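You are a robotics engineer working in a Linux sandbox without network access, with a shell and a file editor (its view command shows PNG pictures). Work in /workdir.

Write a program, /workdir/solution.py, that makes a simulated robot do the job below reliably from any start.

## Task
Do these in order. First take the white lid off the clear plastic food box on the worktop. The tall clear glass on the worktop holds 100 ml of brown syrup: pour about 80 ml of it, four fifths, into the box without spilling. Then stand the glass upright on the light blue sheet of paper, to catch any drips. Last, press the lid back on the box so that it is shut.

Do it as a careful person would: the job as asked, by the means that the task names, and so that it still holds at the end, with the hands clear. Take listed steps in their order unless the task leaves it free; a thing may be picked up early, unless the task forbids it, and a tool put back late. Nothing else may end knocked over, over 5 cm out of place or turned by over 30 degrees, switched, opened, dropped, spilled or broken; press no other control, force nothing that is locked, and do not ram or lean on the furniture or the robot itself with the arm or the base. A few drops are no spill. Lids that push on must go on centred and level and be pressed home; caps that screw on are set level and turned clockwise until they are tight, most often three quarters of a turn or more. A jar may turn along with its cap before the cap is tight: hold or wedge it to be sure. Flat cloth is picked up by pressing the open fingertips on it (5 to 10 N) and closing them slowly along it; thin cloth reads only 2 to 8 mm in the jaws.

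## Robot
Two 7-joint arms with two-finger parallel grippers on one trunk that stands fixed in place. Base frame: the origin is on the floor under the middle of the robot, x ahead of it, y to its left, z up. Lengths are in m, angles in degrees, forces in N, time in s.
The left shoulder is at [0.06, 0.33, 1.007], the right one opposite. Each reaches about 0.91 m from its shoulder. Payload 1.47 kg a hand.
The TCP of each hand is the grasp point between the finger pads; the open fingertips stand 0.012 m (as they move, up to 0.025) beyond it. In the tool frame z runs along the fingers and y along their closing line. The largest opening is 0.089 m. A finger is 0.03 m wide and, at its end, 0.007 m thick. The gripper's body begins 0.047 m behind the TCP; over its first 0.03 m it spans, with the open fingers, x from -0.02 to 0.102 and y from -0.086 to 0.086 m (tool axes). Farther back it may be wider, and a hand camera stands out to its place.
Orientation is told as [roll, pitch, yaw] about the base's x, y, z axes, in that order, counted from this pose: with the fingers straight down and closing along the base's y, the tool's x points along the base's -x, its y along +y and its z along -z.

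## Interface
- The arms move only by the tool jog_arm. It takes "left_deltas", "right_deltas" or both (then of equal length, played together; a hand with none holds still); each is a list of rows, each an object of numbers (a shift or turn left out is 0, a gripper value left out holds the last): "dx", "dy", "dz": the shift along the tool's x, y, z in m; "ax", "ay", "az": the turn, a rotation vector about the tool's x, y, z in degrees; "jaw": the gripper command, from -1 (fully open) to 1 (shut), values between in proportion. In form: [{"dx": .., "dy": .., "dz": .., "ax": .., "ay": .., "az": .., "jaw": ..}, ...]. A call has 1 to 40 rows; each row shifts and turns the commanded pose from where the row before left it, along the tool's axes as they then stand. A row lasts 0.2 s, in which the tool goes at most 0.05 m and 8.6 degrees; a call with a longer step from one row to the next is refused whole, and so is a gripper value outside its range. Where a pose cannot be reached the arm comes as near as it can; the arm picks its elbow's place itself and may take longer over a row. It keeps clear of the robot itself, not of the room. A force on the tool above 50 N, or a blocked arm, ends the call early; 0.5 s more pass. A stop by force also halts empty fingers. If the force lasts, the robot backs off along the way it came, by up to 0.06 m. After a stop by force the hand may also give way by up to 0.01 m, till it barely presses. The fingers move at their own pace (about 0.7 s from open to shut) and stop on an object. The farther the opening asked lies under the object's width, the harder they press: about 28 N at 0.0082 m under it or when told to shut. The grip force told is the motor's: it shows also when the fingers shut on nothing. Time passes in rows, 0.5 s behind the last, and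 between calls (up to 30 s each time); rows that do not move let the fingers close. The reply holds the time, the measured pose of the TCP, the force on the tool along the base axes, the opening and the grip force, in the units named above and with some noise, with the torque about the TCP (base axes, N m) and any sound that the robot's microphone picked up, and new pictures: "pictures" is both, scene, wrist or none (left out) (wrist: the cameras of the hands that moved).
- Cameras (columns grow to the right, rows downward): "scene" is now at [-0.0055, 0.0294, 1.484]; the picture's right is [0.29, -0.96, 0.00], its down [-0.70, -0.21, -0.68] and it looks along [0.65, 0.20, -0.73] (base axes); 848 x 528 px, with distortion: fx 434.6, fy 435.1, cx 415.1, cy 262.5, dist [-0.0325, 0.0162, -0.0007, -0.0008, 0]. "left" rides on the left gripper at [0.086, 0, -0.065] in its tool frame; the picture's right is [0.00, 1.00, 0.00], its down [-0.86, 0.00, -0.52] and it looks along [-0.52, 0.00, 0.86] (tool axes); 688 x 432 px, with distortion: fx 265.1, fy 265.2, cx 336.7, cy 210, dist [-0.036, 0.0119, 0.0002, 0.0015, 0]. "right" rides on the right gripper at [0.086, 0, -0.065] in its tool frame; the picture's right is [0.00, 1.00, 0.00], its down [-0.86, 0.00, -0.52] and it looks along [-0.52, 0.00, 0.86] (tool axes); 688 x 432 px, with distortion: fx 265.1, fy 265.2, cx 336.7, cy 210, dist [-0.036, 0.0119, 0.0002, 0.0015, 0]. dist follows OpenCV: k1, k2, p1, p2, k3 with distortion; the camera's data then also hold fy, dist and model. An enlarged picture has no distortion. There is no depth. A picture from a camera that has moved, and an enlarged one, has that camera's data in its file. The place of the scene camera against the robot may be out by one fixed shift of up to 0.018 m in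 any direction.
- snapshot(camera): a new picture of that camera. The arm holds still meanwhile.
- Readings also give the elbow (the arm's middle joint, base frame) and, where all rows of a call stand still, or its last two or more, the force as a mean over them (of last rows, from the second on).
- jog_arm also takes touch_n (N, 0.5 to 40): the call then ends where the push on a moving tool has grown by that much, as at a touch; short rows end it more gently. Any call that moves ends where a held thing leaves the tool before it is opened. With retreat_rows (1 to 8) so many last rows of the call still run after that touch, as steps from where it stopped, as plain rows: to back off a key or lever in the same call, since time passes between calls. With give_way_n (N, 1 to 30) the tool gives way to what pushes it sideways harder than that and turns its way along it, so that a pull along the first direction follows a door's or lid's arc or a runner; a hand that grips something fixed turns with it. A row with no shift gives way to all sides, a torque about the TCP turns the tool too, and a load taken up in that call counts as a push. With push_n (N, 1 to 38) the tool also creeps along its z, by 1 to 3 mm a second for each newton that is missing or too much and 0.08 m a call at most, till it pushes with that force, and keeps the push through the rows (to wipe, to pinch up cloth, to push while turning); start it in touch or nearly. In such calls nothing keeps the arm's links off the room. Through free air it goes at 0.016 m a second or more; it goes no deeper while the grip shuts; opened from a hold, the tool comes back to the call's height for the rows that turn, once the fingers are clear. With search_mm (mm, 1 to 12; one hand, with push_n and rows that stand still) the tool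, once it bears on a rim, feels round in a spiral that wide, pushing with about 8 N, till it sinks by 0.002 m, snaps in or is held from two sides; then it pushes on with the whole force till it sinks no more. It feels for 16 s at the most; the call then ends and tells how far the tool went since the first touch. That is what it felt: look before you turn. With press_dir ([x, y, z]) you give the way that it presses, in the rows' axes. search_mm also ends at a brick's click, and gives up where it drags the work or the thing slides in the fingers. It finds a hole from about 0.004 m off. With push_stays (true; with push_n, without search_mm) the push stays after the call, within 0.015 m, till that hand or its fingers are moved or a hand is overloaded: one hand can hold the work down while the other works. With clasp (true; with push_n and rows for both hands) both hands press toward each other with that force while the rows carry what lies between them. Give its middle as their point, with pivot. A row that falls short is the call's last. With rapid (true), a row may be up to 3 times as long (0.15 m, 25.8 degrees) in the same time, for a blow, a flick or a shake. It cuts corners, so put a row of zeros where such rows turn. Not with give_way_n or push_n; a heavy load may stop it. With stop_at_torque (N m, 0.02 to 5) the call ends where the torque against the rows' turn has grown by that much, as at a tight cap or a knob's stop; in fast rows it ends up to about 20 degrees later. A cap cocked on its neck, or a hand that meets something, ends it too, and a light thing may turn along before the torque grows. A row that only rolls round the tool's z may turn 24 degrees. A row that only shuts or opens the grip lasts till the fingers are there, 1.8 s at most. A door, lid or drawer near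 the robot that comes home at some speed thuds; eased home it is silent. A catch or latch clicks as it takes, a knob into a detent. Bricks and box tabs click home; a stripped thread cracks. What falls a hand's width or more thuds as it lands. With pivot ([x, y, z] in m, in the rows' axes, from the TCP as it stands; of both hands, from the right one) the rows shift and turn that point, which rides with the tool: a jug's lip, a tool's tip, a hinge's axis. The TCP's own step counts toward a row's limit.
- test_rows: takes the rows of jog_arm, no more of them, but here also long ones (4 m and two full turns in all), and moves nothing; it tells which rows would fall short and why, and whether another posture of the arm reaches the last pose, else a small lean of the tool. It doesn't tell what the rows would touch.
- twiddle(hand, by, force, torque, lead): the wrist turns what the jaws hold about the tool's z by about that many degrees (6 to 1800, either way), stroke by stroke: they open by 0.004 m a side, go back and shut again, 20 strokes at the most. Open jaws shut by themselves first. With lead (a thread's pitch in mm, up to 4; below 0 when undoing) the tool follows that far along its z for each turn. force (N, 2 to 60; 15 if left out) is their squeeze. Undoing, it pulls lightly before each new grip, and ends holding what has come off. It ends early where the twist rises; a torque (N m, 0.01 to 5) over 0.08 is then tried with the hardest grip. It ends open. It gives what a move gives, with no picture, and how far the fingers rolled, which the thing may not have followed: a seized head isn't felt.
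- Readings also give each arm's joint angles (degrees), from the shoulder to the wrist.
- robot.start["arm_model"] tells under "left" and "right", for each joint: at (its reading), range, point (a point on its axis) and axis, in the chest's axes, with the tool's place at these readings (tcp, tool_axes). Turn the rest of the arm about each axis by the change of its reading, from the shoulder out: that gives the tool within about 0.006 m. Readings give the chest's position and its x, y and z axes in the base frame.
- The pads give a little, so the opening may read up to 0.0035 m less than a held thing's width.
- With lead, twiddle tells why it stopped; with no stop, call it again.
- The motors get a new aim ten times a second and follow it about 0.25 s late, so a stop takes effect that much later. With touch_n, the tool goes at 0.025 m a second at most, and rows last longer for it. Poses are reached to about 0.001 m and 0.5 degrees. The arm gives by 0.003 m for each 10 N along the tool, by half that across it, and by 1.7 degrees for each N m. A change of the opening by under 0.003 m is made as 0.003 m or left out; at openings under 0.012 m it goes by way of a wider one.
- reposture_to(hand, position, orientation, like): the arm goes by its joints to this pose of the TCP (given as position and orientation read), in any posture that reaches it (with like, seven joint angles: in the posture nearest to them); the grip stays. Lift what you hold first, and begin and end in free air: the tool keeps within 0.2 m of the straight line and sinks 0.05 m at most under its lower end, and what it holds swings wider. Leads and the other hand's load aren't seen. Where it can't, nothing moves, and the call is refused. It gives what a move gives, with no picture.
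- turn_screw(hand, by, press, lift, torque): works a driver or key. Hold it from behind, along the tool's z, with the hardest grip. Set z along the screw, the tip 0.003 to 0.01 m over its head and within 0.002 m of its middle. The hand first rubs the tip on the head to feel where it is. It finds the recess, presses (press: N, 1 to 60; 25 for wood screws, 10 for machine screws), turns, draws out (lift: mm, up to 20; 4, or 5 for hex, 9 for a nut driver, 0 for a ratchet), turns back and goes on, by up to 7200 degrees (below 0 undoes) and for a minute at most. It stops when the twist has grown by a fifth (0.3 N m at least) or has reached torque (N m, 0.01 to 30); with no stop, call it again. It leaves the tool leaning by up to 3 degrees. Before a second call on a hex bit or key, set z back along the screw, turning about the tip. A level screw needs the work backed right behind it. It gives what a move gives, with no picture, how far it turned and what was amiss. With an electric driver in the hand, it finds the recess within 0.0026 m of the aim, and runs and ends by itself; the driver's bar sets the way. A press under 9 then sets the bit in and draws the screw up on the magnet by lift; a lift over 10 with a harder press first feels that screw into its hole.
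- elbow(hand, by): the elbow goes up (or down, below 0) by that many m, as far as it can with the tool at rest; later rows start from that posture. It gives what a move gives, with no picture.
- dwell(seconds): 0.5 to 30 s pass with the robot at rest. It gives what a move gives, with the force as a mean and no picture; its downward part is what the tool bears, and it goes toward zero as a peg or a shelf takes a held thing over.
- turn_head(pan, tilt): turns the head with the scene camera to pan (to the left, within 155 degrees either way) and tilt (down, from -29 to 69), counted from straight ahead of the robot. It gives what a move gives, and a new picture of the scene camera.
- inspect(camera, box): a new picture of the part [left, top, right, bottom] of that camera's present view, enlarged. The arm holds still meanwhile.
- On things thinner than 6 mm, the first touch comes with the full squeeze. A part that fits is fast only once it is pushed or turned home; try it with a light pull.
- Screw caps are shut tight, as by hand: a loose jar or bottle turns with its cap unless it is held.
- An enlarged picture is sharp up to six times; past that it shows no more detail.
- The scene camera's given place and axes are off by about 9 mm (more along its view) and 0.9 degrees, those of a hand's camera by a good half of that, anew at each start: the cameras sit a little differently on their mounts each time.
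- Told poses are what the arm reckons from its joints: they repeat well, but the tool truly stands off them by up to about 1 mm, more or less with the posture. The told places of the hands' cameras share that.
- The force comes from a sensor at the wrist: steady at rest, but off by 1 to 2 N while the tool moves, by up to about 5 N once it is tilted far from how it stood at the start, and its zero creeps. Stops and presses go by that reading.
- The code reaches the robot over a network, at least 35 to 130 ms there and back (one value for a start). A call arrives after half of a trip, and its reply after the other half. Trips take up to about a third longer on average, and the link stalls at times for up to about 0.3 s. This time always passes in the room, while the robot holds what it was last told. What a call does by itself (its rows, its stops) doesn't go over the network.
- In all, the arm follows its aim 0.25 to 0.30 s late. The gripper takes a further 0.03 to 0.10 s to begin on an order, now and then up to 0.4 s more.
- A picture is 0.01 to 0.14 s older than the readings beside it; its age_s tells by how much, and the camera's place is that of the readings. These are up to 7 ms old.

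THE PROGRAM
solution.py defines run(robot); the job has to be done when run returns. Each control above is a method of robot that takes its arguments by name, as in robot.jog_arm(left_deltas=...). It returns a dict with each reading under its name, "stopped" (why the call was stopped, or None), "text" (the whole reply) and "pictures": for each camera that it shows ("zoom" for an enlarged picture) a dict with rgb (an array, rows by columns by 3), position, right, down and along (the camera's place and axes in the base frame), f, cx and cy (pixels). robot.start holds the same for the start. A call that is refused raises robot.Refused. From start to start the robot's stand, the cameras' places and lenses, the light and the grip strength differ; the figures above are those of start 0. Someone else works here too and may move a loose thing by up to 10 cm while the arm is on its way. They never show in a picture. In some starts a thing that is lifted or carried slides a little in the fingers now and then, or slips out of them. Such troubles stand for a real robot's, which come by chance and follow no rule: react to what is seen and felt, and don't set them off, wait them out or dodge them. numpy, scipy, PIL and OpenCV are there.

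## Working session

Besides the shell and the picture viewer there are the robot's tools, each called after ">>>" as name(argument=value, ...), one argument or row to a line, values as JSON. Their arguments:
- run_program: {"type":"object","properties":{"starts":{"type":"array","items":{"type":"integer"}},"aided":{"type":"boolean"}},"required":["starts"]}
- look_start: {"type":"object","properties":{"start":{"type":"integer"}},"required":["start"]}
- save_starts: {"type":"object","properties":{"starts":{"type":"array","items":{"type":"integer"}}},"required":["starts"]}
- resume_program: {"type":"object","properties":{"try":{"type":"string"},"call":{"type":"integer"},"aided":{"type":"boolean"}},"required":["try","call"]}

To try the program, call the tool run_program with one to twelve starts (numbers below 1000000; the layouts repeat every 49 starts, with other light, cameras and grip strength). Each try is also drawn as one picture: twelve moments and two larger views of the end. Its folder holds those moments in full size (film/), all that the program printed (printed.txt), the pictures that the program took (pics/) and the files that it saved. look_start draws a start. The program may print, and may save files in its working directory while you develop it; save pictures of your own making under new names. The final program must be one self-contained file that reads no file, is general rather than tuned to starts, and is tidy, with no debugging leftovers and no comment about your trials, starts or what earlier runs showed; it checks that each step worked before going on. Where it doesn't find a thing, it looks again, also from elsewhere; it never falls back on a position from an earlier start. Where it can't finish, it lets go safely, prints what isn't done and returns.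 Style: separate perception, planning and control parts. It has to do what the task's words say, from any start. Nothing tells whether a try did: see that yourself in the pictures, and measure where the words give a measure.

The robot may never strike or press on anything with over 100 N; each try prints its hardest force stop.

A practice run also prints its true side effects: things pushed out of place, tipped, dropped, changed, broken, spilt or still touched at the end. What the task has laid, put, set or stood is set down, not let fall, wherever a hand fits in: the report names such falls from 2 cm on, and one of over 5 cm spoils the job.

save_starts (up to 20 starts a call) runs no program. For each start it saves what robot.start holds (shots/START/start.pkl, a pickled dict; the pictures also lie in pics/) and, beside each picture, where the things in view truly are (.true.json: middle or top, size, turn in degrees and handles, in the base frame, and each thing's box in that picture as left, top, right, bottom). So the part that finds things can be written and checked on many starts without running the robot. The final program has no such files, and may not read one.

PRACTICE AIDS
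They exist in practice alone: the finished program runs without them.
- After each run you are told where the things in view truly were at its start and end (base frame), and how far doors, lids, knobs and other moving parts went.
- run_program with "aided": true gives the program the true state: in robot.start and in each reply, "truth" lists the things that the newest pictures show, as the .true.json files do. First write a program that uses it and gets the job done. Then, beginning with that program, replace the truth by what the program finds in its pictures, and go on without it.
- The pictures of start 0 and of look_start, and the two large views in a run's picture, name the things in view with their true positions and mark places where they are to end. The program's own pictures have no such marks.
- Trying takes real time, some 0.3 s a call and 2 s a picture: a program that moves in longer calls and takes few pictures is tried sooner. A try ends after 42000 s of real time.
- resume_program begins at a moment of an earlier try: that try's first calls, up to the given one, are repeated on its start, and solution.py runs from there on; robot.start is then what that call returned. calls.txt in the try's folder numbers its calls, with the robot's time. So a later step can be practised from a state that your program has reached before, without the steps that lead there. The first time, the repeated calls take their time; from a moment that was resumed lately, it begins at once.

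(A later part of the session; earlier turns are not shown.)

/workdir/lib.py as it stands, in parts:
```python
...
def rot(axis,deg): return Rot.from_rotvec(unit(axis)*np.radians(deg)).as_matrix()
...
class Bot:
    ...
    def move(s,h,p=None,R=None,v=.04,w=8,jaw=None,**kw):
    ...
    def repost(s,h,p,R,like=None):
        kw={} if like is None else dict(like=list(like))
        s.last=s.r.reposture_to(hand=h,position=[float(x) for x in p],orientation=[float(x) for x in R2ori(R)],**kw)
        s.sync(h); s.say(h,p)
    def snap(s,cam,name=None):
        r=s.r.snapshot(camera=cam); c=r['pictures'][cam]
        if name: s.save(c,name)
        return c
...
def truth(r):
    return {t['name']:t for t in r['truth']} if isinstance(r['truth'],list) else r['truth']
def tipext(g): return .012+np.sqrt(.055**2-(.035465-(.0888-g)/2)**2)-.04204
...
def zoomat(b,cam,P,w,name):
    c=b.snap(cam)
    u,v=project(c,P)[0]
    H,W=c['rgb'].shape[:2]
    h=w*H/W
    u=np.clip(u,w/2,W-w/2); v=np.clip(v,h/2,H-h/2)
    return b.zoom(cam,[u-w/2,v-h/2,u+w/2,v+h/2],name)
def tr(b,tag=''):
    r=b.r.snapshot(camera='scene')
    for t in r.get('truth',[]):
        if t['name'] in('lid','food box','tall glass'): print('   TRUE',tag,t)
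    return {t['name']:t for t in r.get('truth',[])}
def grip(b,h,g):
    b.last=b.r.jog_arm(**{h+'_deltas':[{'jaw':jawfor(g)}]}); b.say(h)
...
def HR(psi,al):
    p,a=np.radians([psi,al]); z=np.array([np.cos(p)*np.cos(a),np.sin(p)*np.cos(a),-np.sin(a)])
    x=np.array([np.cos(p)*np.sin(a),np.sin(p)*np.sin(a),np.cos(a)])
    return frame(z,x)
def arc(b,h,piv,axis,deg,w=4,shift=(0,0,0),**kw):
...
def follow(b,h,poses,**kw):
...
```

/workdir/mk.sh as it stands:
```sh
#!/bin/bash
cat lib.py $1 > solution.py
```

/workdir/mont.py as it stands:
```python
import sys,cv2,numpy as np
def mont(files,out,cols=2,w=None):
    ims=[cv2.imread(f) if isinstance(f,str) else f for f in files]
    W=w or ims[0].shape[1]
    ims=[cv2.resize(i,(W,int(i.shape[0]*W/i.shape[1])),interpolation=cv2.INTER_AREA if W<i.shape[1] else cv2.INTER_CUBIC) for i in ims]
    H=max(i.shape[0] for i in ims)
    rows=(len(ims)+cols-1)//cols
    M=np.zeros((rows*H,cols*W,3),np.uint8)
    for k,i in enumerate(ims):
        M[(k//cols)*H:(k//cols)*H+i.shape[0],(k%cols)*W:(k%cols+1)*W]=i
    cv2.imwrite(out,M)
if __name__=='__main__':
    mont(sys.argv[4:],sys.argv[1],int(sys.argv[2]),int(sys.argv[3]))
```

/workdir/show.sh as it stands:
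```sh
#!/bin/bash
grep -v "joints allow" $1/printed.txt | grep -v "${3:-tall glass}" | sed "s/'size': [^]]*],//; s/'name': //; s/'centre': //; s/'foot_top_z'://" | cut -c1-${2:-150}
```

>>> resume_program(
  try="014_start4",
  call=32,
  aided=true,
)

```text
start 4: the program ran to its end; ended at 118 s after 89 calls; force stops 1, the hardest at 50 N; side effects: food box/cap is still touched; picture: runs/017_start4/film.png
truly, at the start (base frame, m): food box middle [0.465, 0.1, 0.944], turned -90.0 degrees; tall glass middle [0.62, -0.12, 0.989], turned -90.0 degrees; craft paper middle [0.785, -0.12, 0.914], its own corners [[0.713, -0.058, 0.914], [0.705, -0.172, 0.916], [0.857, -0.182, 0.914], [0.864, -0.069, 0.914]], 100% lying open; lid middle [0.465, 0.1, 0.973], turned -90.0 degrees
truly, at the end (base frame, m): food box middle [0.451, 0.08, 0.944], turned -107.0 degrees; tall glass middle [0.62, -0.12, 0.989], turned -90.0 degrees; craft paper middle [0.785, -0.12, 0.914], its own corners [[0.713, -0.058, 0.914], [0.705, -0.172, 0.916], [0.857, -0.182, 0.914], [0.864, -0.069, 0.914]], 100% lying open; lid middle [0.462, 0.094, 0.982], turned -112.0 degrees; crayon middle [0.692, -0.26, 0.918], turned -78.0 degrees; middle cupboard drawer middle [0.693, 0.0, 0.79], slid to 0.0 (shut 0.0, open 0.575); note paper middle [0.785, 0.05, 0.914], its own corners [[0.711, 0.094, 0.914], [0.72, -0.006, 0.916], [0.859, 0.006, 0.914], [0.85, 0.106, 0.914]], 100% lying open; crayon middle [0.75, -0.255, 0.918], turned -69.0 degrees; crayon middle [0.718, -0.345, 0.918], turned -106.0 degrees; top left drawer unit drawer middle [0.693, 0.5, 0.789], slid to 0.0 (shut 0.0, open 0.575); glue stick middle [0.855, 0.347, 0.957], turned -142.0 degrees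; glue middle [0.855, 0.347, 0.984], slid to 0.008 (shut 0.0, open 0.02); crayon middle [0.808, -0.25, 0.918], turned -104.0 degrees
truly, parts that move: top left drawer unit drawer slides from 0 (shut) to 575 (open) mm: 0 at the start, 0 to 0 on the way, 0 at the end; middle cupboard drawer slides from 0 (shut) to 575 (open) mm: 0 at the start, 0 to 0 on the way, 0 at the end; glue slides from 0 (shut) to 20 (open) mm: 8 at the start, 8 to 8 on the way, 8 at the end; glue stick knob turns from 0 (shut) to 1800 (open) degrees: 720 at the start, 720 to 720 on the way, 720 at the end
: [0.162, 0.09, 0.061], 'yaw': -101.0, 'tilt': 0, 'foot_top_z': [0.914, 0.975]}
   TRUE  {'name': 'tall glass', 'centre': [0.62, -0.12, 0.989], 'size': [0.064, 0.062, 0.15], 'yaw': -90.0, 'tilt': 0, 'foot_top_z': [0.914, 1.064]}
   TRUE  {'name': 'lid', 'centre': [0.466, 0.103, 0.982], 'size': [0.17, 0.098, 0.017], 'yaw': -103.0, 'tilt': 10, 'foot_top_z': [0.958, 1.005]}
   TRUE  {'name': 'food box', 'centre': [0.458, 0.084, 0.944], 'size': [0.162, 0.09, 0.061], 'yaw': -101.0, 'tilt': 0, 'foot_top_z': [0.914, 0.975]}
   TRUE  {'name': 'tall glass', 'centre': [0.62, -0.12, 0.989], 'size': [0.064, 0.062, 0.15], 'yaw': -90.0, 'tilt': 0, 'foot_top_z': [0.914, 1.064]}
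   TRUE  {'name': 'lid', 'centre': [0.466, 0.103, 0.982], 'size': [0.17, 0.098, 0.017], 'yaw': -103.0, 'tilt': 10, 'foot_top_z': [0.958, 1.005]}
t=112.2 left pos [0.4664, 0.2396, 0.9545] ('err', [0.4, 1.9, -1.1]) ori [-0.2, 69.9, 89.7] F [-0.1, 0.3, -0.2] T [-0.04, -0.01, 0.0] gap 0.0639 0.0 J [-12.9, 7.0, -6.1, 130.1, 63.3, 88.0, -140.1] stop None
    ["left joints allow a turn about the tool's z of: [30.0, -310.0]", 'stops so far: 1, the hardest at 50 N']
t=114.8 left pos [0.4666, 0.2099, 0.9541] ('err', [0.6, 2.2, -1.5]) ori [-0.2, 69.8, 89.7] F [-0.1, 0.0, -0.3] T [-0.03, -0.01, -0.01] gap 0.0639 0.0 J [-10.6, 5.5, -4.0, 132.0, 66.1, 84.9, -139.2] stop None
    ["left joints allow a turn about the tool's z of: [30.0, -310.0]", 'stops so far: 1, the hardest at 50 N']
t=116.2 left pos [0.4666, 0.2098, 0.9542]  ori [-0.2, 69.8, 89.7] F [-0.2, -0.1, -0.2] T [-0.02, -0.01, 0.0] gap 0.0 20.7 J [-10.6, 5.5, -4.0, 132.0, 66.1, 84.8, -139.2] stop None
    ["left joints allow a turn about the tool's z of: [30.0, -310.0]", 'stops so far: 1, the hardest at 50 N']
t=117.6 left pos [0.4664, 0.21, 0.966] ('err', [0.4, 2.3, -1.6]) ori [-0.2, 69.8, 89.7] F [-0.2, -0.1, -0.2] T [-0.01, -0.02, 0.02] gap 0.0 21.2 J [-10.6, 4.0, -4.0, 131.8, 65.8, 85.5, -137.6] stop None
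    ["left joints allow a turn about the tool's z of: [30.0, -310.0]", 'stops so far: 1, the hardest at 50 N']
   TRUE  {'name': 'food box', 'centre': [0.451, 0.08, 0.944], 'size': [0.162, 0.09, 0.061], 'yaw': -107.0, 'tilt': 0, 'foot_top_z': [0.914, 0.975]}
   TRUE  {'name': 'tall glass', 'centre': [0.62, -0.12, 0.989], 'size': [0.064, 0.062, 0.15], 'yaw': -90.0, 'tilt': 0, 'foot_top_z': [0.914, 1.064]}
   TRUE  {'name': 'lid', 'centre': [0.462, 0.094, 0.982], 'size': [0.17, 0.098, 0.017], 'yaw': -112.0, 'tilt': 10, 'foot_top_z': [0.958, 1.006]}
```

```bash
cd /workdir; ./show.sh runs/017* 140; cd runs/017*;  python ../../mont.py /tmp/m.png 2 800 s0.png l0.png s1.png s2.png
```

```text
   TRUE  {'food box', [0.465, 0.101, 0.944],  'yaw': -90.0, 'tilt': 0,  [0.914, 0.975]}
   TRUE  {'lid', [0.464, 0.3, 1.014],  'yaw': -90.0, 'tilt': 0,  [1.005, 1.023]}
   TRUE  {'food box', [0.465, 0.101, 0.944],  'yaw': -90.0, 'tilt': 0,  [0.914, 0.975]}
   TRUE  {'lid', [0.464, 0.3, 1.014],  'yaw': -90.0, 'tilt': 0,  [1.005, 1.023]}
OFFSET 0 0 0.0
t=38.3 left pos [0.4657, 0.19, 1.0186] ('err', [0.3, -0.5, 0.7]) ori [-0.4, 60.1, 89.9] F [0.1, 0.1, -0.1] T [0.04, 0.01, -0.04] gap 0.05 28
t=40.1 left pos [0.4662, 0.1903, 0.9924] ('err', [0.8, -0.2, 0.5]) ori [-0.1, 60.1, 90.0] F [0.0, 0.3, 0.0] T [0.04, 0.01, -0.02] gap 0.05 2
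t=41.9 left pos [0.4654, 0.2086, 0.9918] ('err', [0.0, 0.1, -0.1]) ori [-0.2, 60.1, 89.9] F [0.1, -0.1, -0.3] T [0.04, 0.0, -0.02] gap 0.05 
   TRUE  {'food box', [0.466, 0.104, 0.944],  'yaw': -90.0, 'tilt': 0,  [0.914, 0.975]}
   TRUE  {'lid', [0.466, 0.102, 0.992],  'yaw': -90.0, 'tilt': 9,  [0.97, 1.015]}
t=44.8 left pos [0.466, 0.2102, 0.9586] ('err', [0.6, 0.5, 0.3]) ori [-0.7, 70.1, 89.4] F [-0.1, 0.3, -0.5] T [-0.01, -0.01, -0.01] gap 0.05
   TRUE  {'food box', [0.466, 0.105, 0.944],  'yaw': -90.0, 'tilt': 0,  [0.914, 0.975]}
   TRUE  {'lid', [0.467, 0.106, 0.978],  'yaw': -90.0, 'tilt': 1,  [0.968, 0.987]}
t=45.7 left pos [0.4659, 0.2102, 0.9562] ('err', [0.5, 0.5, -0.1]) ori [-0.6, 70.1, 89.5] F [0.3, 0.1, -0.5] T [-0.01, 0.01, -0.05] gap 0.05
   TRUE  {'food box', [0.466, 0.105, 0.944],  'yaw': -90.0, 'tilt': 0,  [0.914, 0.975]}
   TRUE  {'lid', [0.466, 0.106, 0.975],  'yaw': -90.0, 'tilt': 1,  [0.966, 0.985]}
t=47.6 left pos [0.4659, 0.2099, 0.9843] ('err', [0.5, 0.2, -0.0]) ori [-0.7, 70.0, 89.4] F [-0.1, -0.2, -0.6] T [0.0, -0.01, 0.01] gap 0.05
   TRUE  {'food box', [0.466, 0.105, 0.944],  'yaw': -90.0, 'tilt': 0,  [0.914, 0.975]}
   TRUE  {'lid', [0.466, 0.105, 1.003],  'yaw': -90.0, 'tilt': 1,  [0.994, 1.013]}
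OFFSET 0.003 0 0.0
t=48.6 left pos [0.4698, 0.1945, 1.0181] ('err', [0.4, -0.0, 0.2]) ori [-0.2, 60.0, 89.9] F [-0.3, 0.5, -0.5] T [-0.04, -0.03, 0.02] gap 0.0
t=50.4 left pos [0.4706, 0.1956, 0.9983] ('err', [1.2, 1.1, 6.4]) ori [0.2, 60.5, 90.2] F [-1.7, 0.5, 14.0] T [-0.14, 0.43, -0.06] gap 0.05 
t=52.2 left pos [0.4698, 0.2105, 0.9948] ('err', [0.4, -2.0, 2.9]) ori [0.3, 60.8, 90.2] F [-1.4, -2.4, 6.9] T [-0.34, 0.24, -0.01] gap 0.05
   TRUE  {'food box', [0.466, 0.115, 0.961],  'yaw': -90.0, 'tilt': 14,  [0.911, 1.01]}
   TRUE  {'lid', [0.47, 0.106, 1.011],  'yaw': -90.0, 'tilt': 1,  [1.001, 1.02]}
t=54.9 left pos [0.4701, 0.2144, 0.9584] ('err', [0.7, 0.7, 0.1]) ori [-0.5, 69.9, 89.7] F [0.1, 0.3, -0.3] T [0.02, -0.01, -0.03] gap 0.05 
   TRUE  {'food box', [0.458, 0.091, 0.944],  'yaw': -101.0, 'tilt': 0,  [0.914, 0.975]}
   TRUE  {'lid', [0.469, 0.128, 1.016],  'yaw': -91.0, 'tilt': 29,  [0.966, 1.065]}
t=55.8 left pos [0.4699, 0.2145, 0.9563] ('err', [0.5, 0.8, 0.0]) ori [-0.5, 69.9, 89.6] F [-0.2, 0.2, -0.3] T [0.01, -0.02, 0.02] gap 0.05 
   TRUE  {'food box', [0.458, 0.091, 0.944],  'yaw': -101.0, 'tilt': 0,  [0.914, 0.975]}
   TRUE  {'lid', [0.469, 0.128, 1.014],  'yaw': -91.0, 'tilt': 29,  [0.964, 1.063]}
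t=57.6 left pos [0.4698, 0.2144, 0.9847] ('err', [0.4, 0.7, 0.4]) ori [-0.5, 69.9, 89.6] F [-0.2, -0.1, -0.8] T [-0.03, -0.02, 0.01] gap 0.0
   TRUE  {'food box', [0.458, 0.091, 0.944],  'yaw': -101.0, 'tilt': 0,  [0.914, 0.975]}
   TRUE  {'lid', [0.468, 0.128, 1.042],  'yaw': -91.0, 'tilt': 29,  [0.992, 1.091]}
OFFSET -0.003 0.002 -11.0
t=58.7 left pos [0.4731, 0.1822, 1.0183] ('err', [0.6, 1.4, 0.4]) ori [0.0, 59.8, 79.2] F [0.1, -0.2, -0.1] T [0.07, -0.01, -0.03] gap 0.05 
t=60.5 left pos [0.4731, 0.1818, 0.9915] ('err', [0.6, 1.0, -0.4]) ori [0.0, 59.9, 79.3] F [-0.1, 0.0, -0.2] T [0.05, -0.02, 0.0] gap 0.05 2
t=62.5 left pos [0.4765, 0.199, 0.9914] ('err', [0.6, 0.5, -0.5]) ori [0.0, 59.9, 79.3] F [0.1, -0.1, -0.5] T [0.02, 0.0, -0.02] gap 0.05 27
   TRUE  {'food box', [0.457, 0.09, 0.944],  'yaw': -100.0, 'tilt': 0,  [0.914, 0.975]}
   TRUE  {'lid', [0.458, 0.106, 1.033],  'yaw': -102.0, 'tilt': 19,  [0.997, 1.069]}
t=65.2 left pos [0.4771, 0.2009, 0.958] ('err', [1.0, 1.3, -0.3]) ori [0.2, 69.9, 79.4] F [-0.2, 0.1, -0.5] T [0.0, -0.01, 0.01] gap 0.05 27
   TRUE  {'food box', [0.457, 0.09, 0.944],  'yaw': -100.0, 'tilt': 0,  [0.914, 0.975]}
   TRUE  {'lid', [0.46, 0.116, 1.015],  'yaw': -102.0, 'tilt': 29,  [0.966, 1.064]}
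t=66.0 left pos [0.4767, 0.2005, 0.9557] ('err', [0.6, 0.9, -0.6]) ori [0.3, 69.9, 79.5] F [0.0, 0.0, -0.4] T [0.01, 0.0, -0.02] gap 0.05 27
   TRUE  {'food box', [0.457, 0.09, 0.944],  'yaw': -100.0, 'tilt': 0,  [0.914, 0.975]}
   TRUE  {'lid', [0.46, 0.116, 1.013],  'yaw': -102.0, 'tilt': 29,  [0.964, 1.062]}
t=67.9 left pos [0.4763, 0.2003, 0.9846] ('err', [0.2, 0.7, 0.3]) ori [0.2, 69.8, 79.4] F [0.0, -0.3, -0.6] T [-0.01, 0.0, -0.03] gap 0.05 2
   TRUE  {'food box', [0.457, 0.09, 0.944],  'yaw': -100.0, 'tilt': 0,  [0.914, 0.975]}
   TRUE  {'lid', [0.459, 0.116, 1.042],  'yaw': -102.0, 'tilt': 29,  [0.993, 1.091]}
OFFSET 0 -0.002 -8.5
t=69.1 left pos [0.4705, 0.1769, 1.0174] ('err', [-0.1, 0.4, -0.5]) ori [-0.7, 60.3, 81.0] F [-0.3, -0.3, -0.7] T [0.0, -0.02, 0.01] gap 0.0
t=70.9 left pos [0.4717, 0.1776, 0.9914] ('err', [1.1, 1.1, -0.5]) ori [-0.6, 60.2, 81.1] F [0.3, 0.4, 0.7] T [0.01, 0.0, -0.02] gap 0.05 28
t=72.7 left pos [0.4742, 0.1955, 0.9907] ('err', [0.9, 1.2, -1.2]) ori [-0.6, 60.2, 81.1] F [-0.1, -0.1, -0.6] T [0.0, -0.01, 0.0] gap 0.05 
   TRUE  {'food box', [0.457, 0.087, 0.944],  'yaw': -100.0, 'tilt': 0,  [0.914, 0.975]}
   TRUE  {'lid', [0.459, 0.102, 1.033],  'yaw': -99.0, 'tilt': 20,  [0.996, 1.069]}
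t=75.3 left pos [0.4745, 0.1973, 0.9579] ('err', [1.0, 1.9, -0.4]) ori [-0.3, 70.3, 81.3] F [0.0, 0.0, -0.3] T [0.02, 0.0, -0.01] gap 0.05 2
   TRUE  {'food box', [0.457, 0.087, 0.944],  'yaw': -100.0, 'tilt': 0,  [0.914, 0.975]}
   TRUE  {'lid', [0.461, 0.113, 1.016],  'yaw': -99.0, 'tilt': 30,  [0.966, 1.065]}
t=76.2 left pos [0.4745, 0.1973, 0.9555] ('err', [1.0, 1.9, -0.8]) ori [-0.2, 70.2, 81.4] F [-0.1, 0.0, -0.7] T [-0.02, 0.0, 0.01] gap 0.05 
   TRUE  {'food box', [0.457, 0.087, 0.944],  'yaw': -100.0, 'tilt': 0,  [0.914, 0.975]}
   TRUE  {'lid', [0.461, 0.113, 1.013],  'yaw': -99.0, 'tilt': 30,  [0.964, 1.063]}
t=78.0 left pos [0.474, 0.1972, 0.9842] ('err', [0.5, 1.8, -0.1]) ori [-0.4, 70.2, 81.2] F [0.1, 0.3, -0.6] T [-0.02, 0.0, -0.03] gap 0.05 2
   TRUE  {'food box', [0.457, 0.087, 0.944],  'yaw': -100.0, 'tilt': 0,  [0.914, 0.975]}
   TRUE  {'lid', [0.46, 0.112, 1.042],  'yaw': -100.0, 'tilt': 30,  [0.992, 1.091]}
OFFSET 0.002 0 -11.5
t=79.1 left pos [0.4777, 0.1761, 1.017] ('err', [0.5, 1.4, -0.9]) ori [-0.3, 60.1, 78.3] F [0.0, 0.4, -0.2] T [0.02, -0.01, 0.01] gap 0.05 2
t=80.9 left pos [0.4777, 0.1759, 0.991] ('err', [0.5, 1.2, -0.9]) ori [-0.3, 60.3, 78.3] F [0.1, 0.2, -0.2] T [0.04, 0.0, -0.01] gap 0.05 27
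t=82.7 left pos [0.4814, 0.1937, 0.9911] ('err', [0.6, 1.4, -0.8]) ori [-0.4, 60.2, 78.4] F [0.1, -0.1, -0.2] T [0.05, -0.01, -0.02] gap 0.0
   TRUE  {'food box', [0.458, 0.084, 0.944],  'yaw': -101.0, 'tilt': 0,  [0.914, 0.975]}
   TRUE  {'lid', [0.462, 0.101, 1.033],  'yaw': -102.0, 'tilt': 20,  [0.996, 1.07]}
t=85.3 left pos [0.4821, 0.1952, 0.9568] ('err', [1.0, 1.8, -1.5]) ori [-0.5, 69.9, 78.0] F [-0.1, 0.0, -0.5] T [0.0, 0.0, 0.0] gap 0.05 28.
   TRUE  {'food box', [0.458, 0.084, 0.944],  'yaw': -101.0, 'tilt': 0,  [0.914, 0.975]}
   TRUE  {'lid', [0.464, 0.111, 1.014],  'yaw': -103.0, 'tilt': 29,  [0.965, 1.063]}
t=86.2 left pos [0.4822, 0.1954, 0.956] ('err', [1.1, 2.0, -0.3]) ori [-0.6, 69.9, 78.0] F [-0.3, -0.2, -0.6] T [0.0, -0.02, 0.03] gap 0.05 
   TRUE  {'food box', [0.458, 0.084, 0.944],  'yaw': -101.0, 'tilt': 0,  [0.914, 0.975]}
   TRUE  {'lid', [0.464, 0.111, 1.013],  'yaw': -103.0, 'tilt': 29,  [0.964, 1.062]}
t=87.3 left pos [0.4821, 0.1954, 0.956]  ori [-0.6, 69.9, 78.0] F [-0.5, 0.0, -0.3] T [-0.03, -0.02, 0.06] gap 0.0639 0.0 J [-8.4, 14.4, -3.
   TRUE  {'food box', [0.457, 0.084, 0.944],  'yaw': -101.0, 'tilt': 0,  [0.914, 0.975]}
   TRUE  {'lid', [0.464, 0.101, 0.982],  'yaw': -103.0, 'tilt': 9,  [0.959, 1.005]}
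t=88.5 left pos [0.4815, 0.2449, 0.9549] ('err', [0.4, 1.5, -1.4]) ori [-0.6, 69.9, 78.0] F [-0.1, 0.2, -0.3] T [-0.04, 0.0, 0.0] gap 0.0639
t=90.0 left pos [0.4811, 0.2954, 1.0351] ('err', [0.0, 2.0, -1.2]) ori [-0.5, 69.8, 78.1] F [-0.1, -0.1, -0.2] T [-0.01, 0.0, 0.0] gap 0.063
   TRUE  {'food box', [0.457, 0.084, 0.944],  'yaw': -101.0, 'tilt': 0,  [0.914, 0.975]}
   TRUE  {'lid', [0.464, 0.101, 0.982],  'yaw': -103.0, 'tilt': 9,  [0.959, 1.005]}
t=91.6 right pos [0.4574, -0.0161, 1.0807] ('err', [0.4, -0.1, 0.7]) ori [0.2, 40.2, -90.3] F [-0.1, 0.8, 0.6] T [-0.15, -0.02, 0.02] gap 0.
t=93.4 right pos [0.4587, 0.084, 1.0207] ('err', [1.7, 0.0, 0.7]) ori [0.3, 0.0, -90.0] F [-0.2, -0.2, 0.1] T [0.03, -0.05, 0.0] gap 0.0 22.
t=94.8 right pos [0.4574, 0.0842, 1.0147] ('err', [0.4, 0.2, 19.7]) ori [0.3, 0.0, -89.9] F [-0.3, -0.3, 1.3] T [0.03, -0.06, 0.01] gap 0.0 
   TRUE  {'food box', [0.457, 0.084, 0.944],  'yaw': -101.0, 'tilt': 0,  [0.914, 0.975]}
   TRUE  {'lid', [0.464, 0.101, 0.982],  'yaw': -103.0, 'tilt': 8,  [0.961, 1.004]}
t=96.7 right pos [0.4575, 0.0843, 1.0143]  ori [0.4, 0.1, -89.9] F [-0.7, -0.8, 4.4] T [-0.03, -0.05, 0.01] gap 0.0 22.9 J [32.7, 19.9, 16.9
   TRUE  {'food box', [0.457, 0.084, 0.944],  'yaw': -101.0, 'tilt': 0,  [0.914, 0.975]}
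   TRUE  {'lid', [0.464, 0.101, 0.982],  'yaw': -103.0, 'tilt': 8,  [0.961, 1.004]}
t=97.7 right pos [0.4575, 0.0845, 1.012]  ori [0.3, 0.0, -89.9] F [-0.5, -0.4, 1.8] T [0.0, -0.03, 0.01] gap 0.0 21.6 J [32.7, 20.0, 16.9, 8
   TRUE  {'food box', [0.457, 0.084, 0.944],  'yaw': -101.0, 'tilt': 0,  [0.914, 0.975]}
   TRUE  {'lid', [0.464, 0.102, 0.983],  'yaw': -104.0, 'tilt': 0,  [0.975, 0.991]}
t=99.6 right pos [0.4579, 0.085, 1.0119]  ori [0.8, 0.3, -90.0] F [-2.4, -4.1, 15.0] T [-0.15, 0.01, 0.0] gap 0.0 22.3 J [32.7, 19.7, 16.9, 
   TRUE  {'food box', [0.457, 0.084, 0.944],  'yaw': -101.0, 'tilt': 0,  [0.914, 0.975]}
   TRUE  {'lid', [0.465, 0.103, 0.983],  'yaw': -104.0, 'tilt': 0,  [0.975, 0.991]}
t=101.5 right pos [0.4578, 0.085, 1.0119]  ori [1.0, 0.5, -90.0] F [-2.8, -3.4, 20.1] T [-0.21, 0.03, 0.0] gap 0.0 21.7 J [32.6, 19.5, 16.9,
   TRUE  {'food box', [0.457, 0.084, 0.944],  'yaw': -101.0, 'tilt': 0,  [0.914, 0.975]}
   TRUE  {'lid', [0.465, 0.103, 0.983],  'yaw': -104.0, 'tilt': 0,  [0.975, 0.991]}
t=103.3 right pos [0.4579, 0.0851, 1.0118]  ori [1.1, 0.5, -90.0] F [-3.9, -4.6, 24.3] T [-0.26, 0.04, -0.01] gap 0.0 22.5 J [32.6, 19.5, 16
   TRUE  {'food box', [0.458, 0.084, 0.944],  'yaw': -101.0, 'tilt': 0,  [0.914, 0.975]}
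   TRUE  {'lid', [0.465, 0.103, 0.983],  'yaw': -104.0, 'tilt': 0,  [0.975, 0.991]}
t=105.2 right pos [0.458, 0.0853, 1.0118]  ori [1.3, 0.5, -90.0] F [-5.6, -6.6, 30.8] T [-0.37, 0.08, 0.0] gap 0.0 22.0 J [32.7, 19.4, 16.9,
   TRUE  {'food box', [0.458, 0.084, 0.944],  'yaw': -101.0, 'tilt': 0,  [0.914, 0.975]}
   TRUE  {'lid', [0.465, 0.103, 0.983],  'yaw': -104.0, 'tilt': 0,  [0.975, 0.991]}
t=107.1 right pos [0.4581, 0.0855, 1.0117]  ori [1.5, 0.5, -90.0] F [-6.9, -8.2, 36.3] T [-0.44, 0.12, 0.01] gap 0.0 21.6 J [32.7, 19.4, 16.
   TRUE  {'food box', [0.458, 0.084, 0.944],  'yaw': -101.0, 'tilt': 0,  [0.914, 0.975]}
   TRUE  {'lid', [0.465, 0.103, 0.983],  'yaw': -104.0, 'tilt': 0,  [0.975, 0.991]}
t=108.2 right pos [0.4578, 0.0836, 1.0232] ('err', [0.8, -0.4, -26.8]) ori [0.5, 0.0, -90.0] F [-0.1, -0.1, -0.4] T [0.01, -0.01, -0.01] gap
t=110.6 right pos [0.4586, -0.0656, 1.0541] ('err', [1.6, 0.4, -25.9]) ori [-1.3, 39.6, -90.7] F [-0.2, 0.6, 0.9] T [-0.16, -0.04, -0.01] ga
   TRUE  {'food box', [0.458, 0.084, 0.944],  'yaw': -101.0, 'tilt': 0,  [0.914, 0.975]}
   TRUE  {'lid', [0.466, 0.103, 0.982],  'yaw': -103.0, 'tilt': 10,  [0.958, 1.005]}
   TRUE  {'food box', [0.458, 0.084, 0.944],  'yaw': -101.0, 'tilt': 0,  [0.914, 0.975]}
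   TRUE  {'lid', [0.466, 0.103, 0.982],  'yaw': -103.0, 'tilt': 10,  [0.958, 1.005]}
t=112.2 left pos [0.4664, 0.2396, 0.9545] ('err', [0.4, 1.9, -1.1]) ori [-0.2, 69.9, 89.7] F [-0.1, 0.3, -0.2] T [-0.04, -0.01, 0.0] gap 0.0
t=114.8 left pos [0.4666, 0.2099, 0.9541] ('err', [0.6, 2.2, -1.5]) ori [-0.2, 69.8, 89.7] F [-0.1, 0.0, -0.3] T [-0.03, -0.01, -0.01] gap 0
t=116.2 left pos [0.4666, 0.2098, 0.9542]  ori [-0.2, 69.8, 89.7] F [-0.2, -0.1, -0.2] T [-0.02, -0.01, 0.0] gap 0.0 20.7 J [-10.6, 5.5, -4.
t=117.6 left pos [0.4664, 0.21, 0.966] ('err', [0.4, 2.3, -1.6]) ori [-0.2, 69.8, 89.7] F [-0.2, -0.1, -0.2] T [-0.01, -0.02, 0.02] gap 0.0 
   TRUE  {'food box', [0.451, 0.08, 0.944],  'yaw': -107.0, 'tilt': 0,  [0.914, 0.975]}
   TRUE  {'lid', [0.462, 0.094, 0.982],  'yaw': -112.0, 'tilt': 10,  [0.958, 1.006]}
```

View /tmp/m.png

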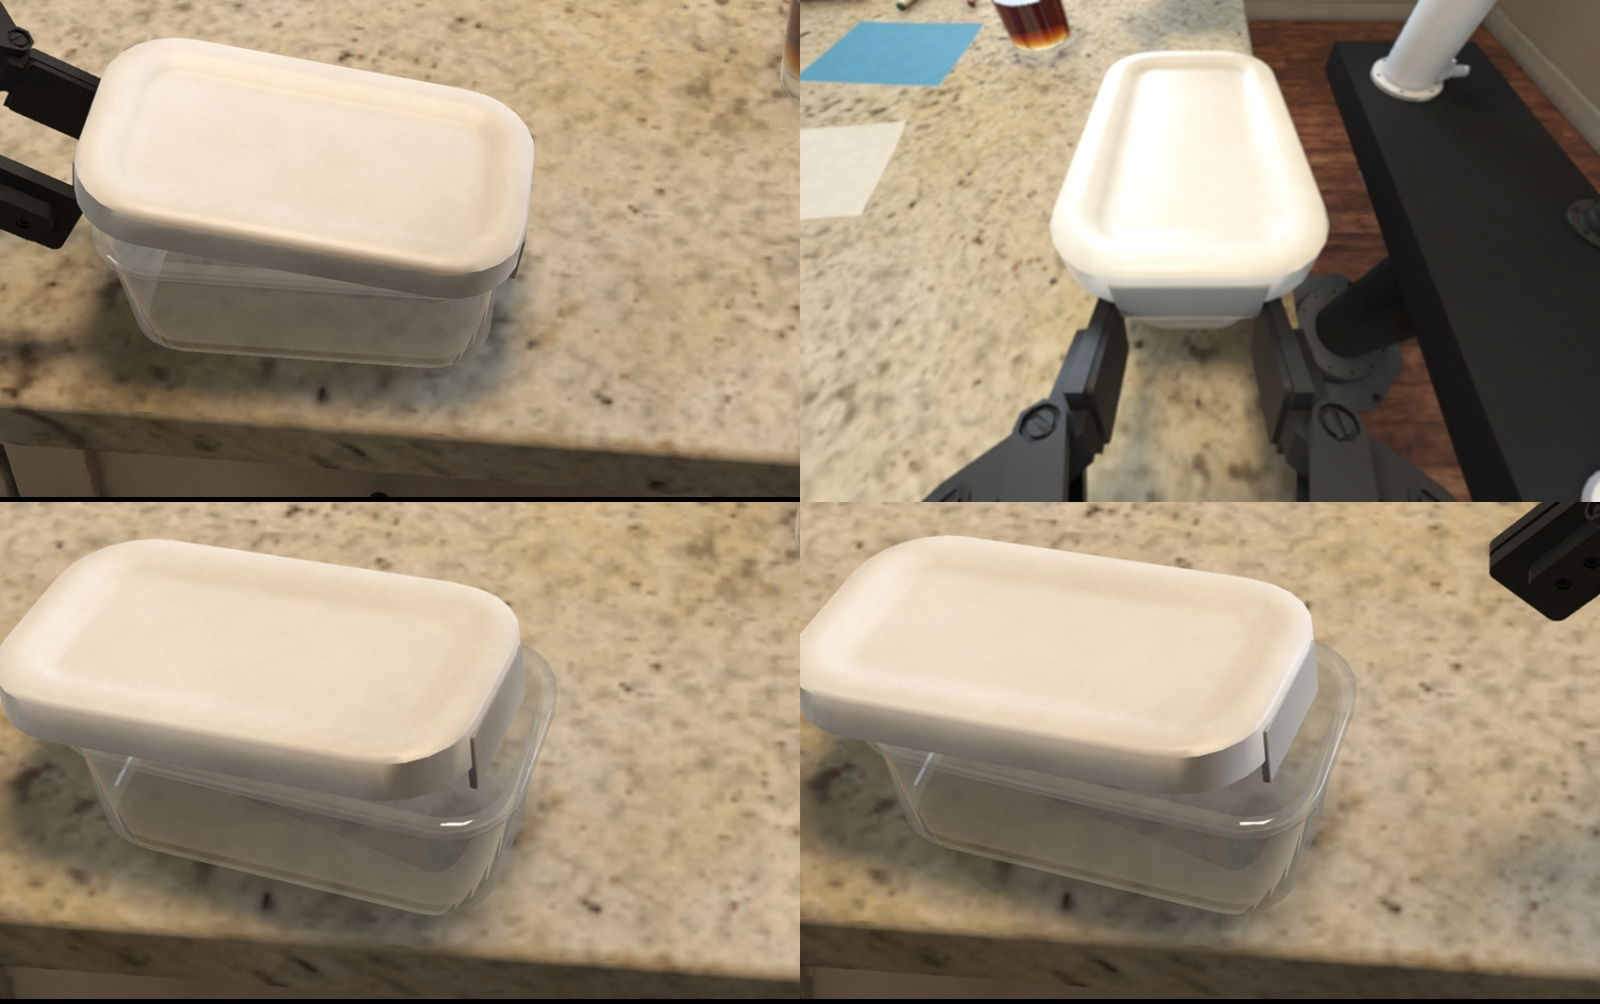

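```bash
cd /workdir && cat > e12.py <<'EOF'
def run(robot):
    b=Bot(robot)
    T=truth(robot.start)
    L=np.array(T['lid']['centre'])
    robot.turn_head(pan=5,tilt=45)
    R=HR(90,24)
    b.repost('right',L+[0,-.16,.1],R,like=[39,12,-15,129,97,62,-137])
    b.move('right',[L[0],L[1]-.13,.942],R)
    b.move('right',[L[0],L[1]-.062,.942],R,v=.008)
    grip(b,'right',0)
    R1=R=HR(-90,27)
    b.repost('left',L+[0,.2,.1],R,like=[-18,11,1,132,73,96,-145])
    grip(b,'left',.064)
    off=R@np.array([.015,0,tipext(.051)])
    tip=np.array([L[0],L[1]+.079,.9615])
    b.move('left',tip-off+[0,.03,0])
    b.move('left',tip-off,v=.003)
    grip(b,'left',.0)
    tr(b)
    Nt=R1.T@(np.array([L[0],L[1]+.082,.965])-b.last['left_position'])
    piv=np.array([L[0],L[1]-.056,.956])
    arc(b,'right',piv,[1,0,0],-26,w=2)
    print('LF',b.last['left_force'],b.last['left_wrist_torque']); tr(b)
    b.move('left',b.p['left']+[0,0,.002],v=.002)
    arc(b,'right',piv,[1,0,0],26,w=3)
    b.move('left',b.p['left']+[0,0,.036],v=.004)
    tr(b)
    grip(b,'right',.089)
    b.move('right',b.p['right']+[0,-.08,0],v=.02)
    b.move('right',b.p['right']+[0,-.06,.08])
    def put(F,yaw,pitch):
        R=rot([0,0,1],yaw)@rot([1,0,0],-pitch)@R1
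        return np.array(F)-R@Nt,R
    for k,(dx,dy,yaw) in enumerate([(0,0,0),(.002,0,0),(-.002,.001,0),(0,0,1),(.003,0,0),(-.002,0,1),(0,0,0)]):
        T=tr(b); B=np.array(T['food box']['centre']); yaw+=T['food box']['yaw']+90
        if T['lid']['tilt']>3: return
        print('OFFSET',dx,dy,yaw)
        Q=rot([0,0,1],yaw); a=Q[:,1]
        F=B*[1,1,0]+[dx,dy,0]+a*.081
        b.move('left',*put(F+a*.015+[0,0,.995],yaw,11),v=.03)
        b.move('left',*put(F+a*.015+[0,0,.969],yaw,11),v=.005)
        b.move('left',*put(F-a*.003+[0,0,.969],yaw,11),v=.003)
        tr(b)
        if k==0: zoomat(b,'scene',B+[0,0,.02],150,'s0');b.snap('left','l0')
        follow(b,'left',[put(F-a*.003+[0,0,.969-.002*(11-p)/11],yaw,p) for p in np.arange(10,-.1,-1)])
        T=tr(b)
        if T['lid']['tilt']>2: return
        if k<6: b.move('left',b.p['left']+[0,0,.028],v=.005)
    grip(b,'left',.064)
    tr(b)
    b.move('left',b.p['left']+[0,.05,0],v=.02)
    b.move('left',b.p['left']+[0,.05,.08],v=.03)
    tr(b)
EOF
./mk.sh e12.py
```

```text
(no output)
```

>>> run_program(
  starts=[4],
  aided=true,
)

```text
start 4: the program ran to its end; ended at 49 s after 38 calls; force stops 0; side effects: food box/cap is still touched; picture: runs/018_start4/film.png
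truly, at the start (base frame, m): food box middle [0.465, 0.1, 0.944], turned -90.0 degrees; tall glass middle [0.62, -0.12, 0.989], turned -90.0 degrees; craft paper middle [0.785, -0.12, 0.914], its own corners [[0.713, -0.058, 0.914], [0.705, -0.172, 0.916], [0.857, -0.182, 0.914], [0.864, -0.069, 0.914]], 100% lying open; lid middle [0.465, 0.1, 0.973], turned -90.0 degrees
truly, at the end (base frame, m): food box middle [0.465, 0.092, 0.944], turned -90.0 degrees; tall glass middle [0.62, -0.12, 0.989], turned -90.0 degrees; craft paper middle [0.785, -0.12, 0.914], its own corners [[0.713, -0.058, 0.914], [0.705, -0.172, 0.916], [0.857, -0.182, 0.914], [0.864, -0.069, 0.914]], 100% lying open; lid middle [0.466, 0.095, 0.991], turned -90.0 degrees; crayon middle [0.75, -0.255, 0.918], turned -69.0 degrees; middle cupboard drawer middle [0.693, 0.0, 0.79], slid to 0.0 (shut 0.0, open 0.575); note paper middle [0.785, 0.05, 0.914], its own corners [[0.711, 0.094, 0.914], [0.72, -0.006, 0.916], [0.859, 0.006, 0.914], [0.85, 0.106, 0.914]], 100% lying open; crayon middle [0.808, -0.25, 0.918], turned -104.0 degrees; glue stick middle [0.855, 0.347, 0.957], turned -142.0 degrees; top left drawer unit drawer middle [0.693, 0.5, 0.789], slid to 0.0 (shut 0.0, open 0.575); glue middle [0.855, 0.347, 0.984], slid to 0.008 (shut 0.0, open 0.02); glue stick knob middle [0.854, 0.347, 0.92], turned to 720.0 degrees (shut 0.0, open 1800.0); crayon middle [0.788, -0.36, 0.918], turned -96.0 degrees; paper offcut middle [0.903, -0.108, 0.914], its own corners [[0.878, -0.093, 0.914], [0.917, -0.132, 0.916], [0.923, -0.127, 0.915], [0.894, -0.08, 0.914]], 100% lying open
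truly, parts that move: middle cupboard drawer slides from 0 (shut) to 575 (open) mm: 0 at the start, 0 to 0 on the way, 0 at the end; glue slides from 0 (shut) to 20 (open) mm: 8 at the start, 8 to 8 on the way, 8 at the end; top left drawer unit drawer slides from 0 (shut) to 575 (open) mm: 0 at the start, 0 to 0 on the way, 0 at the end; glue stick knob turns from 0 (shut) to 1800 (open) degrees: 720 at the start, 720 to 720 on the way, 720 at the end

    ["left joints allow a turn about the tool's z of: [40.0, -300.0]"]
   TRUE  {'name': 'food box', 'centre': [0.464, 0.097, 0.944], 'size': [0.162, 0.09, 0.061], 'yaw': -90.0, 'tilt': 0, 'foot_top_z': [0.914, 0.975]}
   TRUE  {'name': 'tall glass', 'centre': [0.62, -0.12, 0.989], 'size': [0.064, 0.062, 0.15], 'yaw': -90.0, 'tilt': 0, 'foot_top_z': [0.914, 1.064]}
   TRUE  {'name': 'lid', 'centre': [0.465, 0.096, 1.004], 'size': [0.17, 0.098, 0.017], 'yaw': -90.0, 'tilt': 0, 'foot_top_z': [0.995, 1.013]}
OFFSET 0.002 0 0.0
t=41.9 left pos [0.466, 0.214, 0.9849] ('err', [0.1, -0.5, 0.4]) ori [-0.7, 73.9, 89.5] F [0.0, -0.1, -0.3] T [0.05, 0.0, -0.03] gap 0.05 27.9 J [-17.2, 4.1, 0.6, 131.1, 67.1, 89.6, -137.7] stop None
    ["left joints allow a turn about the tool's z of: [30.0, -310.0]"]
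t=43.7 left pos [0.4662, 0.2134, 0.9585] ('err', [0.3, -1.1, -0.0]) ori [-0.6, 73.8, 89.5] F [-0.1, 0.0, -0.5] T [0.0, -0.01, 0.0] gap 0.05 27.7 J [-16.9, 7.2, 0.8, 131.7, 67.4, 87.9, -140.9] stop None
    ["left joints allow a turn about the tool's z of: [30.0, -310.0]"]
t=45.7 left pos [0.4659, 0.1955, 0.9587] ('err', [0.0, -1.0, 0.2]) ori [0.0, 74.1, 90.1] F [0.2, 1.0, 2.4] T [-0.13, 0.13, -0.08] gap 0.05 27.5 J [-15.6, 6.6, 2.0, 132.8, 69.4, 86.3, -140.5] stop None
    ["left joints allow a turn about the tool's z of: [30.0, -310.0]"]
   TRUE  {'name': 'food box', 'centre': [0.465, 0.092, 0.945], 'size': [0.162, 0.09, 0.061], 'yaw': -90.0, 'tilt': 0, 'foot_top_z': [0.914, 0.975]}
   TRUE  {'name': 'tall glass', 'centre': [0.62, -0.12, 0.989], 'size': [0.064, 0.062, 0.15], 'yaw': -90.0, 'tilt': 0, 'foot_top_z': [0.914, 1.064]}
   TRUE  {'name': 'lid', 'centre': [0.466, 0.096, 0.994], 'size': [0.17, 0.098, 0.017], 'yaw': -90.0, 'tilt': 12, 'foot_top_z': [0.968, 1.019]}
t=48.6 left pos [0.4659, 0.1965, 0.9627] ('err', [0.0, -1.6, 1.9]) ori [0.3, 63.4, 90.3] F [-0.9, 0.3, 6.8] T [-0.33, 0.3, -0.02] gap 0.05 28.1 J [-13.5, 0.5, 3.2, 133.0, 63.7, 78.9, -133.2] stop None
    ["left joints allow a turn about the tool's z of: [40.0, -300.0]"]
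   TRUE  {'name': 'food box', 'centre': [0.465, 0.092, 0.944], 'size': [0.162, 0.09, 0.061], 'yaw': -90.0, 'tilt': 0, 'foot_top_z': [0.914, 0.975]}
   TRUE  {'name': 'tall glass', 'centre': [0.62, -0.12, 0.989], 'size': [0.064, 0.062, 0.15], 'yaw': -90.0, 'tilt': 0, 'foot_top_z': [0.914, 1.064]}
   TRUE  {'name': 'lid', 'centre': [0.466, 0.095, 0.991], 'size': [0.17, 0.098, 0.017], 'yaw': -90.0, 'tilt': 9, 'foot_top_z': [0.968, 1.014]}
```

```bash
cd /workdir; ./show.sh runs/018* 140 | sed 's/(.err., //'
```

```text
t=3.6 right pos [0.4659, -0.0607, 1.0728] [0.9, -0.7, -0.2]) ori [-0.4, 66.0, -90.4] F [-0.4, 1.6, 1.4] T [-0.28, -0.06, -0.07] gap 
t=5.0 right pos [0.4641, -0.0294, 0.9417] [-0.9, 0.6, -0.3]) ori [0.4, 66.1, -89.6] F [-1.3, 1.1, 1.5] T [-0.28, -0.1, -0.17] gap 0.
t=7.4 right pos [0.4647, 0.0389, 0.9422] [-0.3, 0.9, 0.2]) ori [0.5, 66.0, -89.3] F [-0.8, 1.1, 1.3] T [-0.24, -0.07, -0.1] gap 0.08
t=9.1 right pos [0.4648, 0.0384, 0.9424]  ori [0.6, 66.0, -89.3] F [-0.7, 0.7, 1.2] T [-0.2, -0.06, -0.08] gap 0.0789 28.0 J [25.5, 8.7, -0.
t=11.4 left pos [0.4653, 0.3003, 1.0723] [0.3, 0.3, -0.7]) ori [0.2, 63.1, 90.1] F [0.0, -0.2, -0.5] T [-0.05, -0.01, 0.0] gap 0.088
t=12.4 left pos [0.4655, 0.2999, 1.0735]  ori [0.2, 63.1, 90.0] F [0.2, 0.0, -0.4] T [-0.06, 0.01, -0.03] gap 0.0639 0.1 J [-23.5, -2.2, -2.
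t=14.0 left pos [0.4645, 0.2354, 0.9585] [-0.5, -0.4, 0.2]) ori [0.2, 63.2, 90.0] F [0.2, 0.1, -0.3] T [-0.04, 0.01, -0.04] gap 0.06
t=16.6 left pos [0.4652, 0.2049, 0.9587] [0.2, -0.9, 0.4]) ori [0.2, 63.1, 90.0] F [0.2, 0.3, -0.3] T [-0.06, 0.02, -0.04] gap 0.063
t=18.1 left pos [0.4649, 0.2051, 0.9588]  ori [0.3, 63.1, 90.1] F [-0.1, 0.4, -0.5] T [-0.05, 0.01, -0.05] gap 0.05 28.0 J [-15.7, 1.0, 4.2,
   TRUE  {'food box', [0.464, 0.1, 0.944],  'yaw': -90.0, 'tilt': 0,  [0.914, 0.975]}
   TRUE  {'lid', [0.464, 0.1, 0.973],  'yaw': -90.0, 'tilt': 0,  [0.965, 0.982]}
t=21.4 right pos [0.4649, 0.0332, 0.9468] [-0.1, 0.7, 0.8]) ori [0.1, 40.4, -90.1] F [-0.2, -0.5, 2.9] T [0.13, -0.01, -0.06] gap 0.
LF [0.2, -0.1, 2.4] [-0.18, 0.02, -0.03]
   TRUE  {'food box', [0.465, 0.1, 0.944],  'yaw': -90.0, 'tilt': 0,  [0.914, 0.975]}
   TRUE  {'lid', [0.465, 0.1, 0.975],  'yaw': -90.0, 'tilt': 1,  [0.966, 0.985]}
t=22.4 left pos [0.4649, 0.2053, 0.9605] [-0.1, -0.5, 0.2]) ori [0.3, 63.1, 90.2] F [0.1, 0.7, -0.8] T [-0.05, 0.01, -0.01] gap 0.05
t=24.8 right pos [0.4643, 0.0389, 0.9416] [-0.7, 0.9, -0.4]) ori [0.0, 65.8, -90.0] F [-0.5, 1.0, 2.5] T [-0.36, -0.09, -0.07] gap 0
t=27.4 left pos [0.4653, 0.2048, 0.9971] [0.3, -1.0, 0.8]) ori [0.2, 63.0, 90.1] F [0.1, -0.2, -0.7] T [-0.01, 0.0, -0.02] gap 0.05 
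   TRUE  {'food box', [0.464, 0.101, 0.945],  'yaw': -90.0, 'tilt': 1,  [0.914, 0.976]}
   TRUE  {'lid', [0.465, 0.1, 1.012],  'yaw': -90.0, 'tilt': 1,  [1.003, 1.022]}
t=28.5 right pos [0.4644, 0.039, 0.9416]  ori [-0.1, 66.0, -90.1] F [-0.5, 1.1, 1.0] T [-0.22, -0.05, -0.05] gap 0.0887 0.1 J [24.8, 8.7, 0.
t=29.9 right pos [0.4644, -0.041, 0.942] [-0.6, 1.0, 0.0]) ori [0.0, 66.0, -90.0] F [-0.6, 1.0, 1.1] T [-0.21, -0.06, -0.07] gap 0.0
t=31.1 right pos [0.4642, -0.1011, 1.022] [-0.8, 0.9, 0.0]) ori [0.5, 65.9, -89.6] F [-0.6, 1.1, 2.1] T [-0.35, -0.06, -0.08] gap 0.
   TRUE  {'food box', [0.464, 0.101, 0.944],  'yaw': -90.0, 'tilt': 0,  [0.914, 0.975]}
   TRUE  {'lid', [0.465, 0.1, 1.012],  'yaw': -90.0, 'tilt': 1,  [1.003, 1.021]}
OFFSET 0 0 0.0
t=32.2 left pos [0.4637, 0.2179, 0.985] [-0.2, -0.6, 0.5]) ori [-0.4, 73.9, 89.8] F [0.0, -0.1, -0.4] T [0.04, -0.01, 0.0] gap 0.05 
t=34.0 left pos [0.4639, 0.2179, 0.9588] [0.0, -0.6, 0.3]) ori [-0.4, 73.8, 89.7] F [0.0, -0.2, -0.8] T [-0.03, -0.01, 0.0] gap 0.05
t=36.0 left pos [0.4639, 0.1997, 0.9585] [0.0, -0.8, -0.0]) ori [-0.4, 73.8, 89.7] F [0.0, 0.4, -0.7] T [-0.02, 0.0, 0.01] gap 0.05 
   TRUE  {'food box', [0.464, 0.097, 0.944],  'yaw': -90.0, 'tilt': 0,  [0.914, 0.975]}
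   TRUE  {'lid', [0.464, 0.1, 0.993],  'yaw': -90.0, 'tilt': 11,  [0.968, 1.018]}
t=39.0 left pos [0.4642, 0.2012, 0.9607] [0.3, -0.9, -0.1]) ori [0.1, 62.9, 90.2] F [0.1, 0.6, -0.7] T [-0.03, 0.0, -0.02] gap 0.05 
   TRUE  {'food box', [0.464, 0.097, 0.944],  'yaw': -90.0, 'tilt': 0,  [0.914, 0.975]}
   TRUE  {'lid', [0.464, 0.096, 0.976],  'yaw': -90.0, 'tilt': 0,  [0.967, 0.985]}
t=40.9 left pos [0.4646, 0.2008, 0.989] [0.7, -1.3, 0.2]) ori [0.1, 63.0, 90.2] F [-0.1, 0.0, -0.5] T [0.01, -0.02, 0.01] gap 0.05 2
   TRUE  {'food box', [0.464, 0.097, 0.944],  'yaw': -90.0, 'tilt': 0,  [0.914, 0.975]}
   TRUE  {'lid', [0.465, 0.096, 1.004],  'yaw': -90.0, 'tilt': 0,  [0.995, 1.013]}
OFFSET 0.002 0 0.0
t=41.9 left pos [0.466, 0.214, 0.9849] [0.1, -0.5, 0.4]) ori [-0.7, 73.9, 89.5] F [0.0, -0.1, -0.3] T [0.05, 0.0, -0.03] gap 0.05 27
t=43.7 left pos [0.4662, 0.2134, 0.9585] [0.3, -1.1, -0.0]) ori [-0.6, 73.8, 89.5] F [-0.1, 0.0, -0.5] T [0.0, -0.01, 0.0] gap 0.05 
t=45.7 left pos [0.4659, 0.1955, 0.9587] [0.0, -1.0, 0.2]) ori [0.0, 74.1, 90.1] F [0.2, 1.0, 2.4] T [-0.13, 0.13, -0.08] gap 0.05 2
   TRUE  {'food box', [0.465, 0.092, 0.945],  'yaw': -90.0, 'tilt': 0,  [0.914, 0.975]}
   TRUE  {'lid', [0.466, 0.096, 0.994],  'yaw': -90.0, 'tilt': 12,  [0.968, 1.019]}
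t=48.6 left pos [0.4659, 0.1965, 0.9627] [0.0, -1.6, 1.9]) ori [0.3, 63.4, 90.3] F [-0.9, 0.3, 6.8] T [-0.33, 0.3, -0.02] gap 0.05 2
   TRUE  {'food box', [0.465, 0.092, 0.944],  'yaw': -90.0, 'tilt': 0,  [0.914, 0.975]}
   TRUE  {'lid', [0.466, 0.095, 0.991],  'yaw': -90.0, 'tilt': 9,  [0.968, 1.014]}
```

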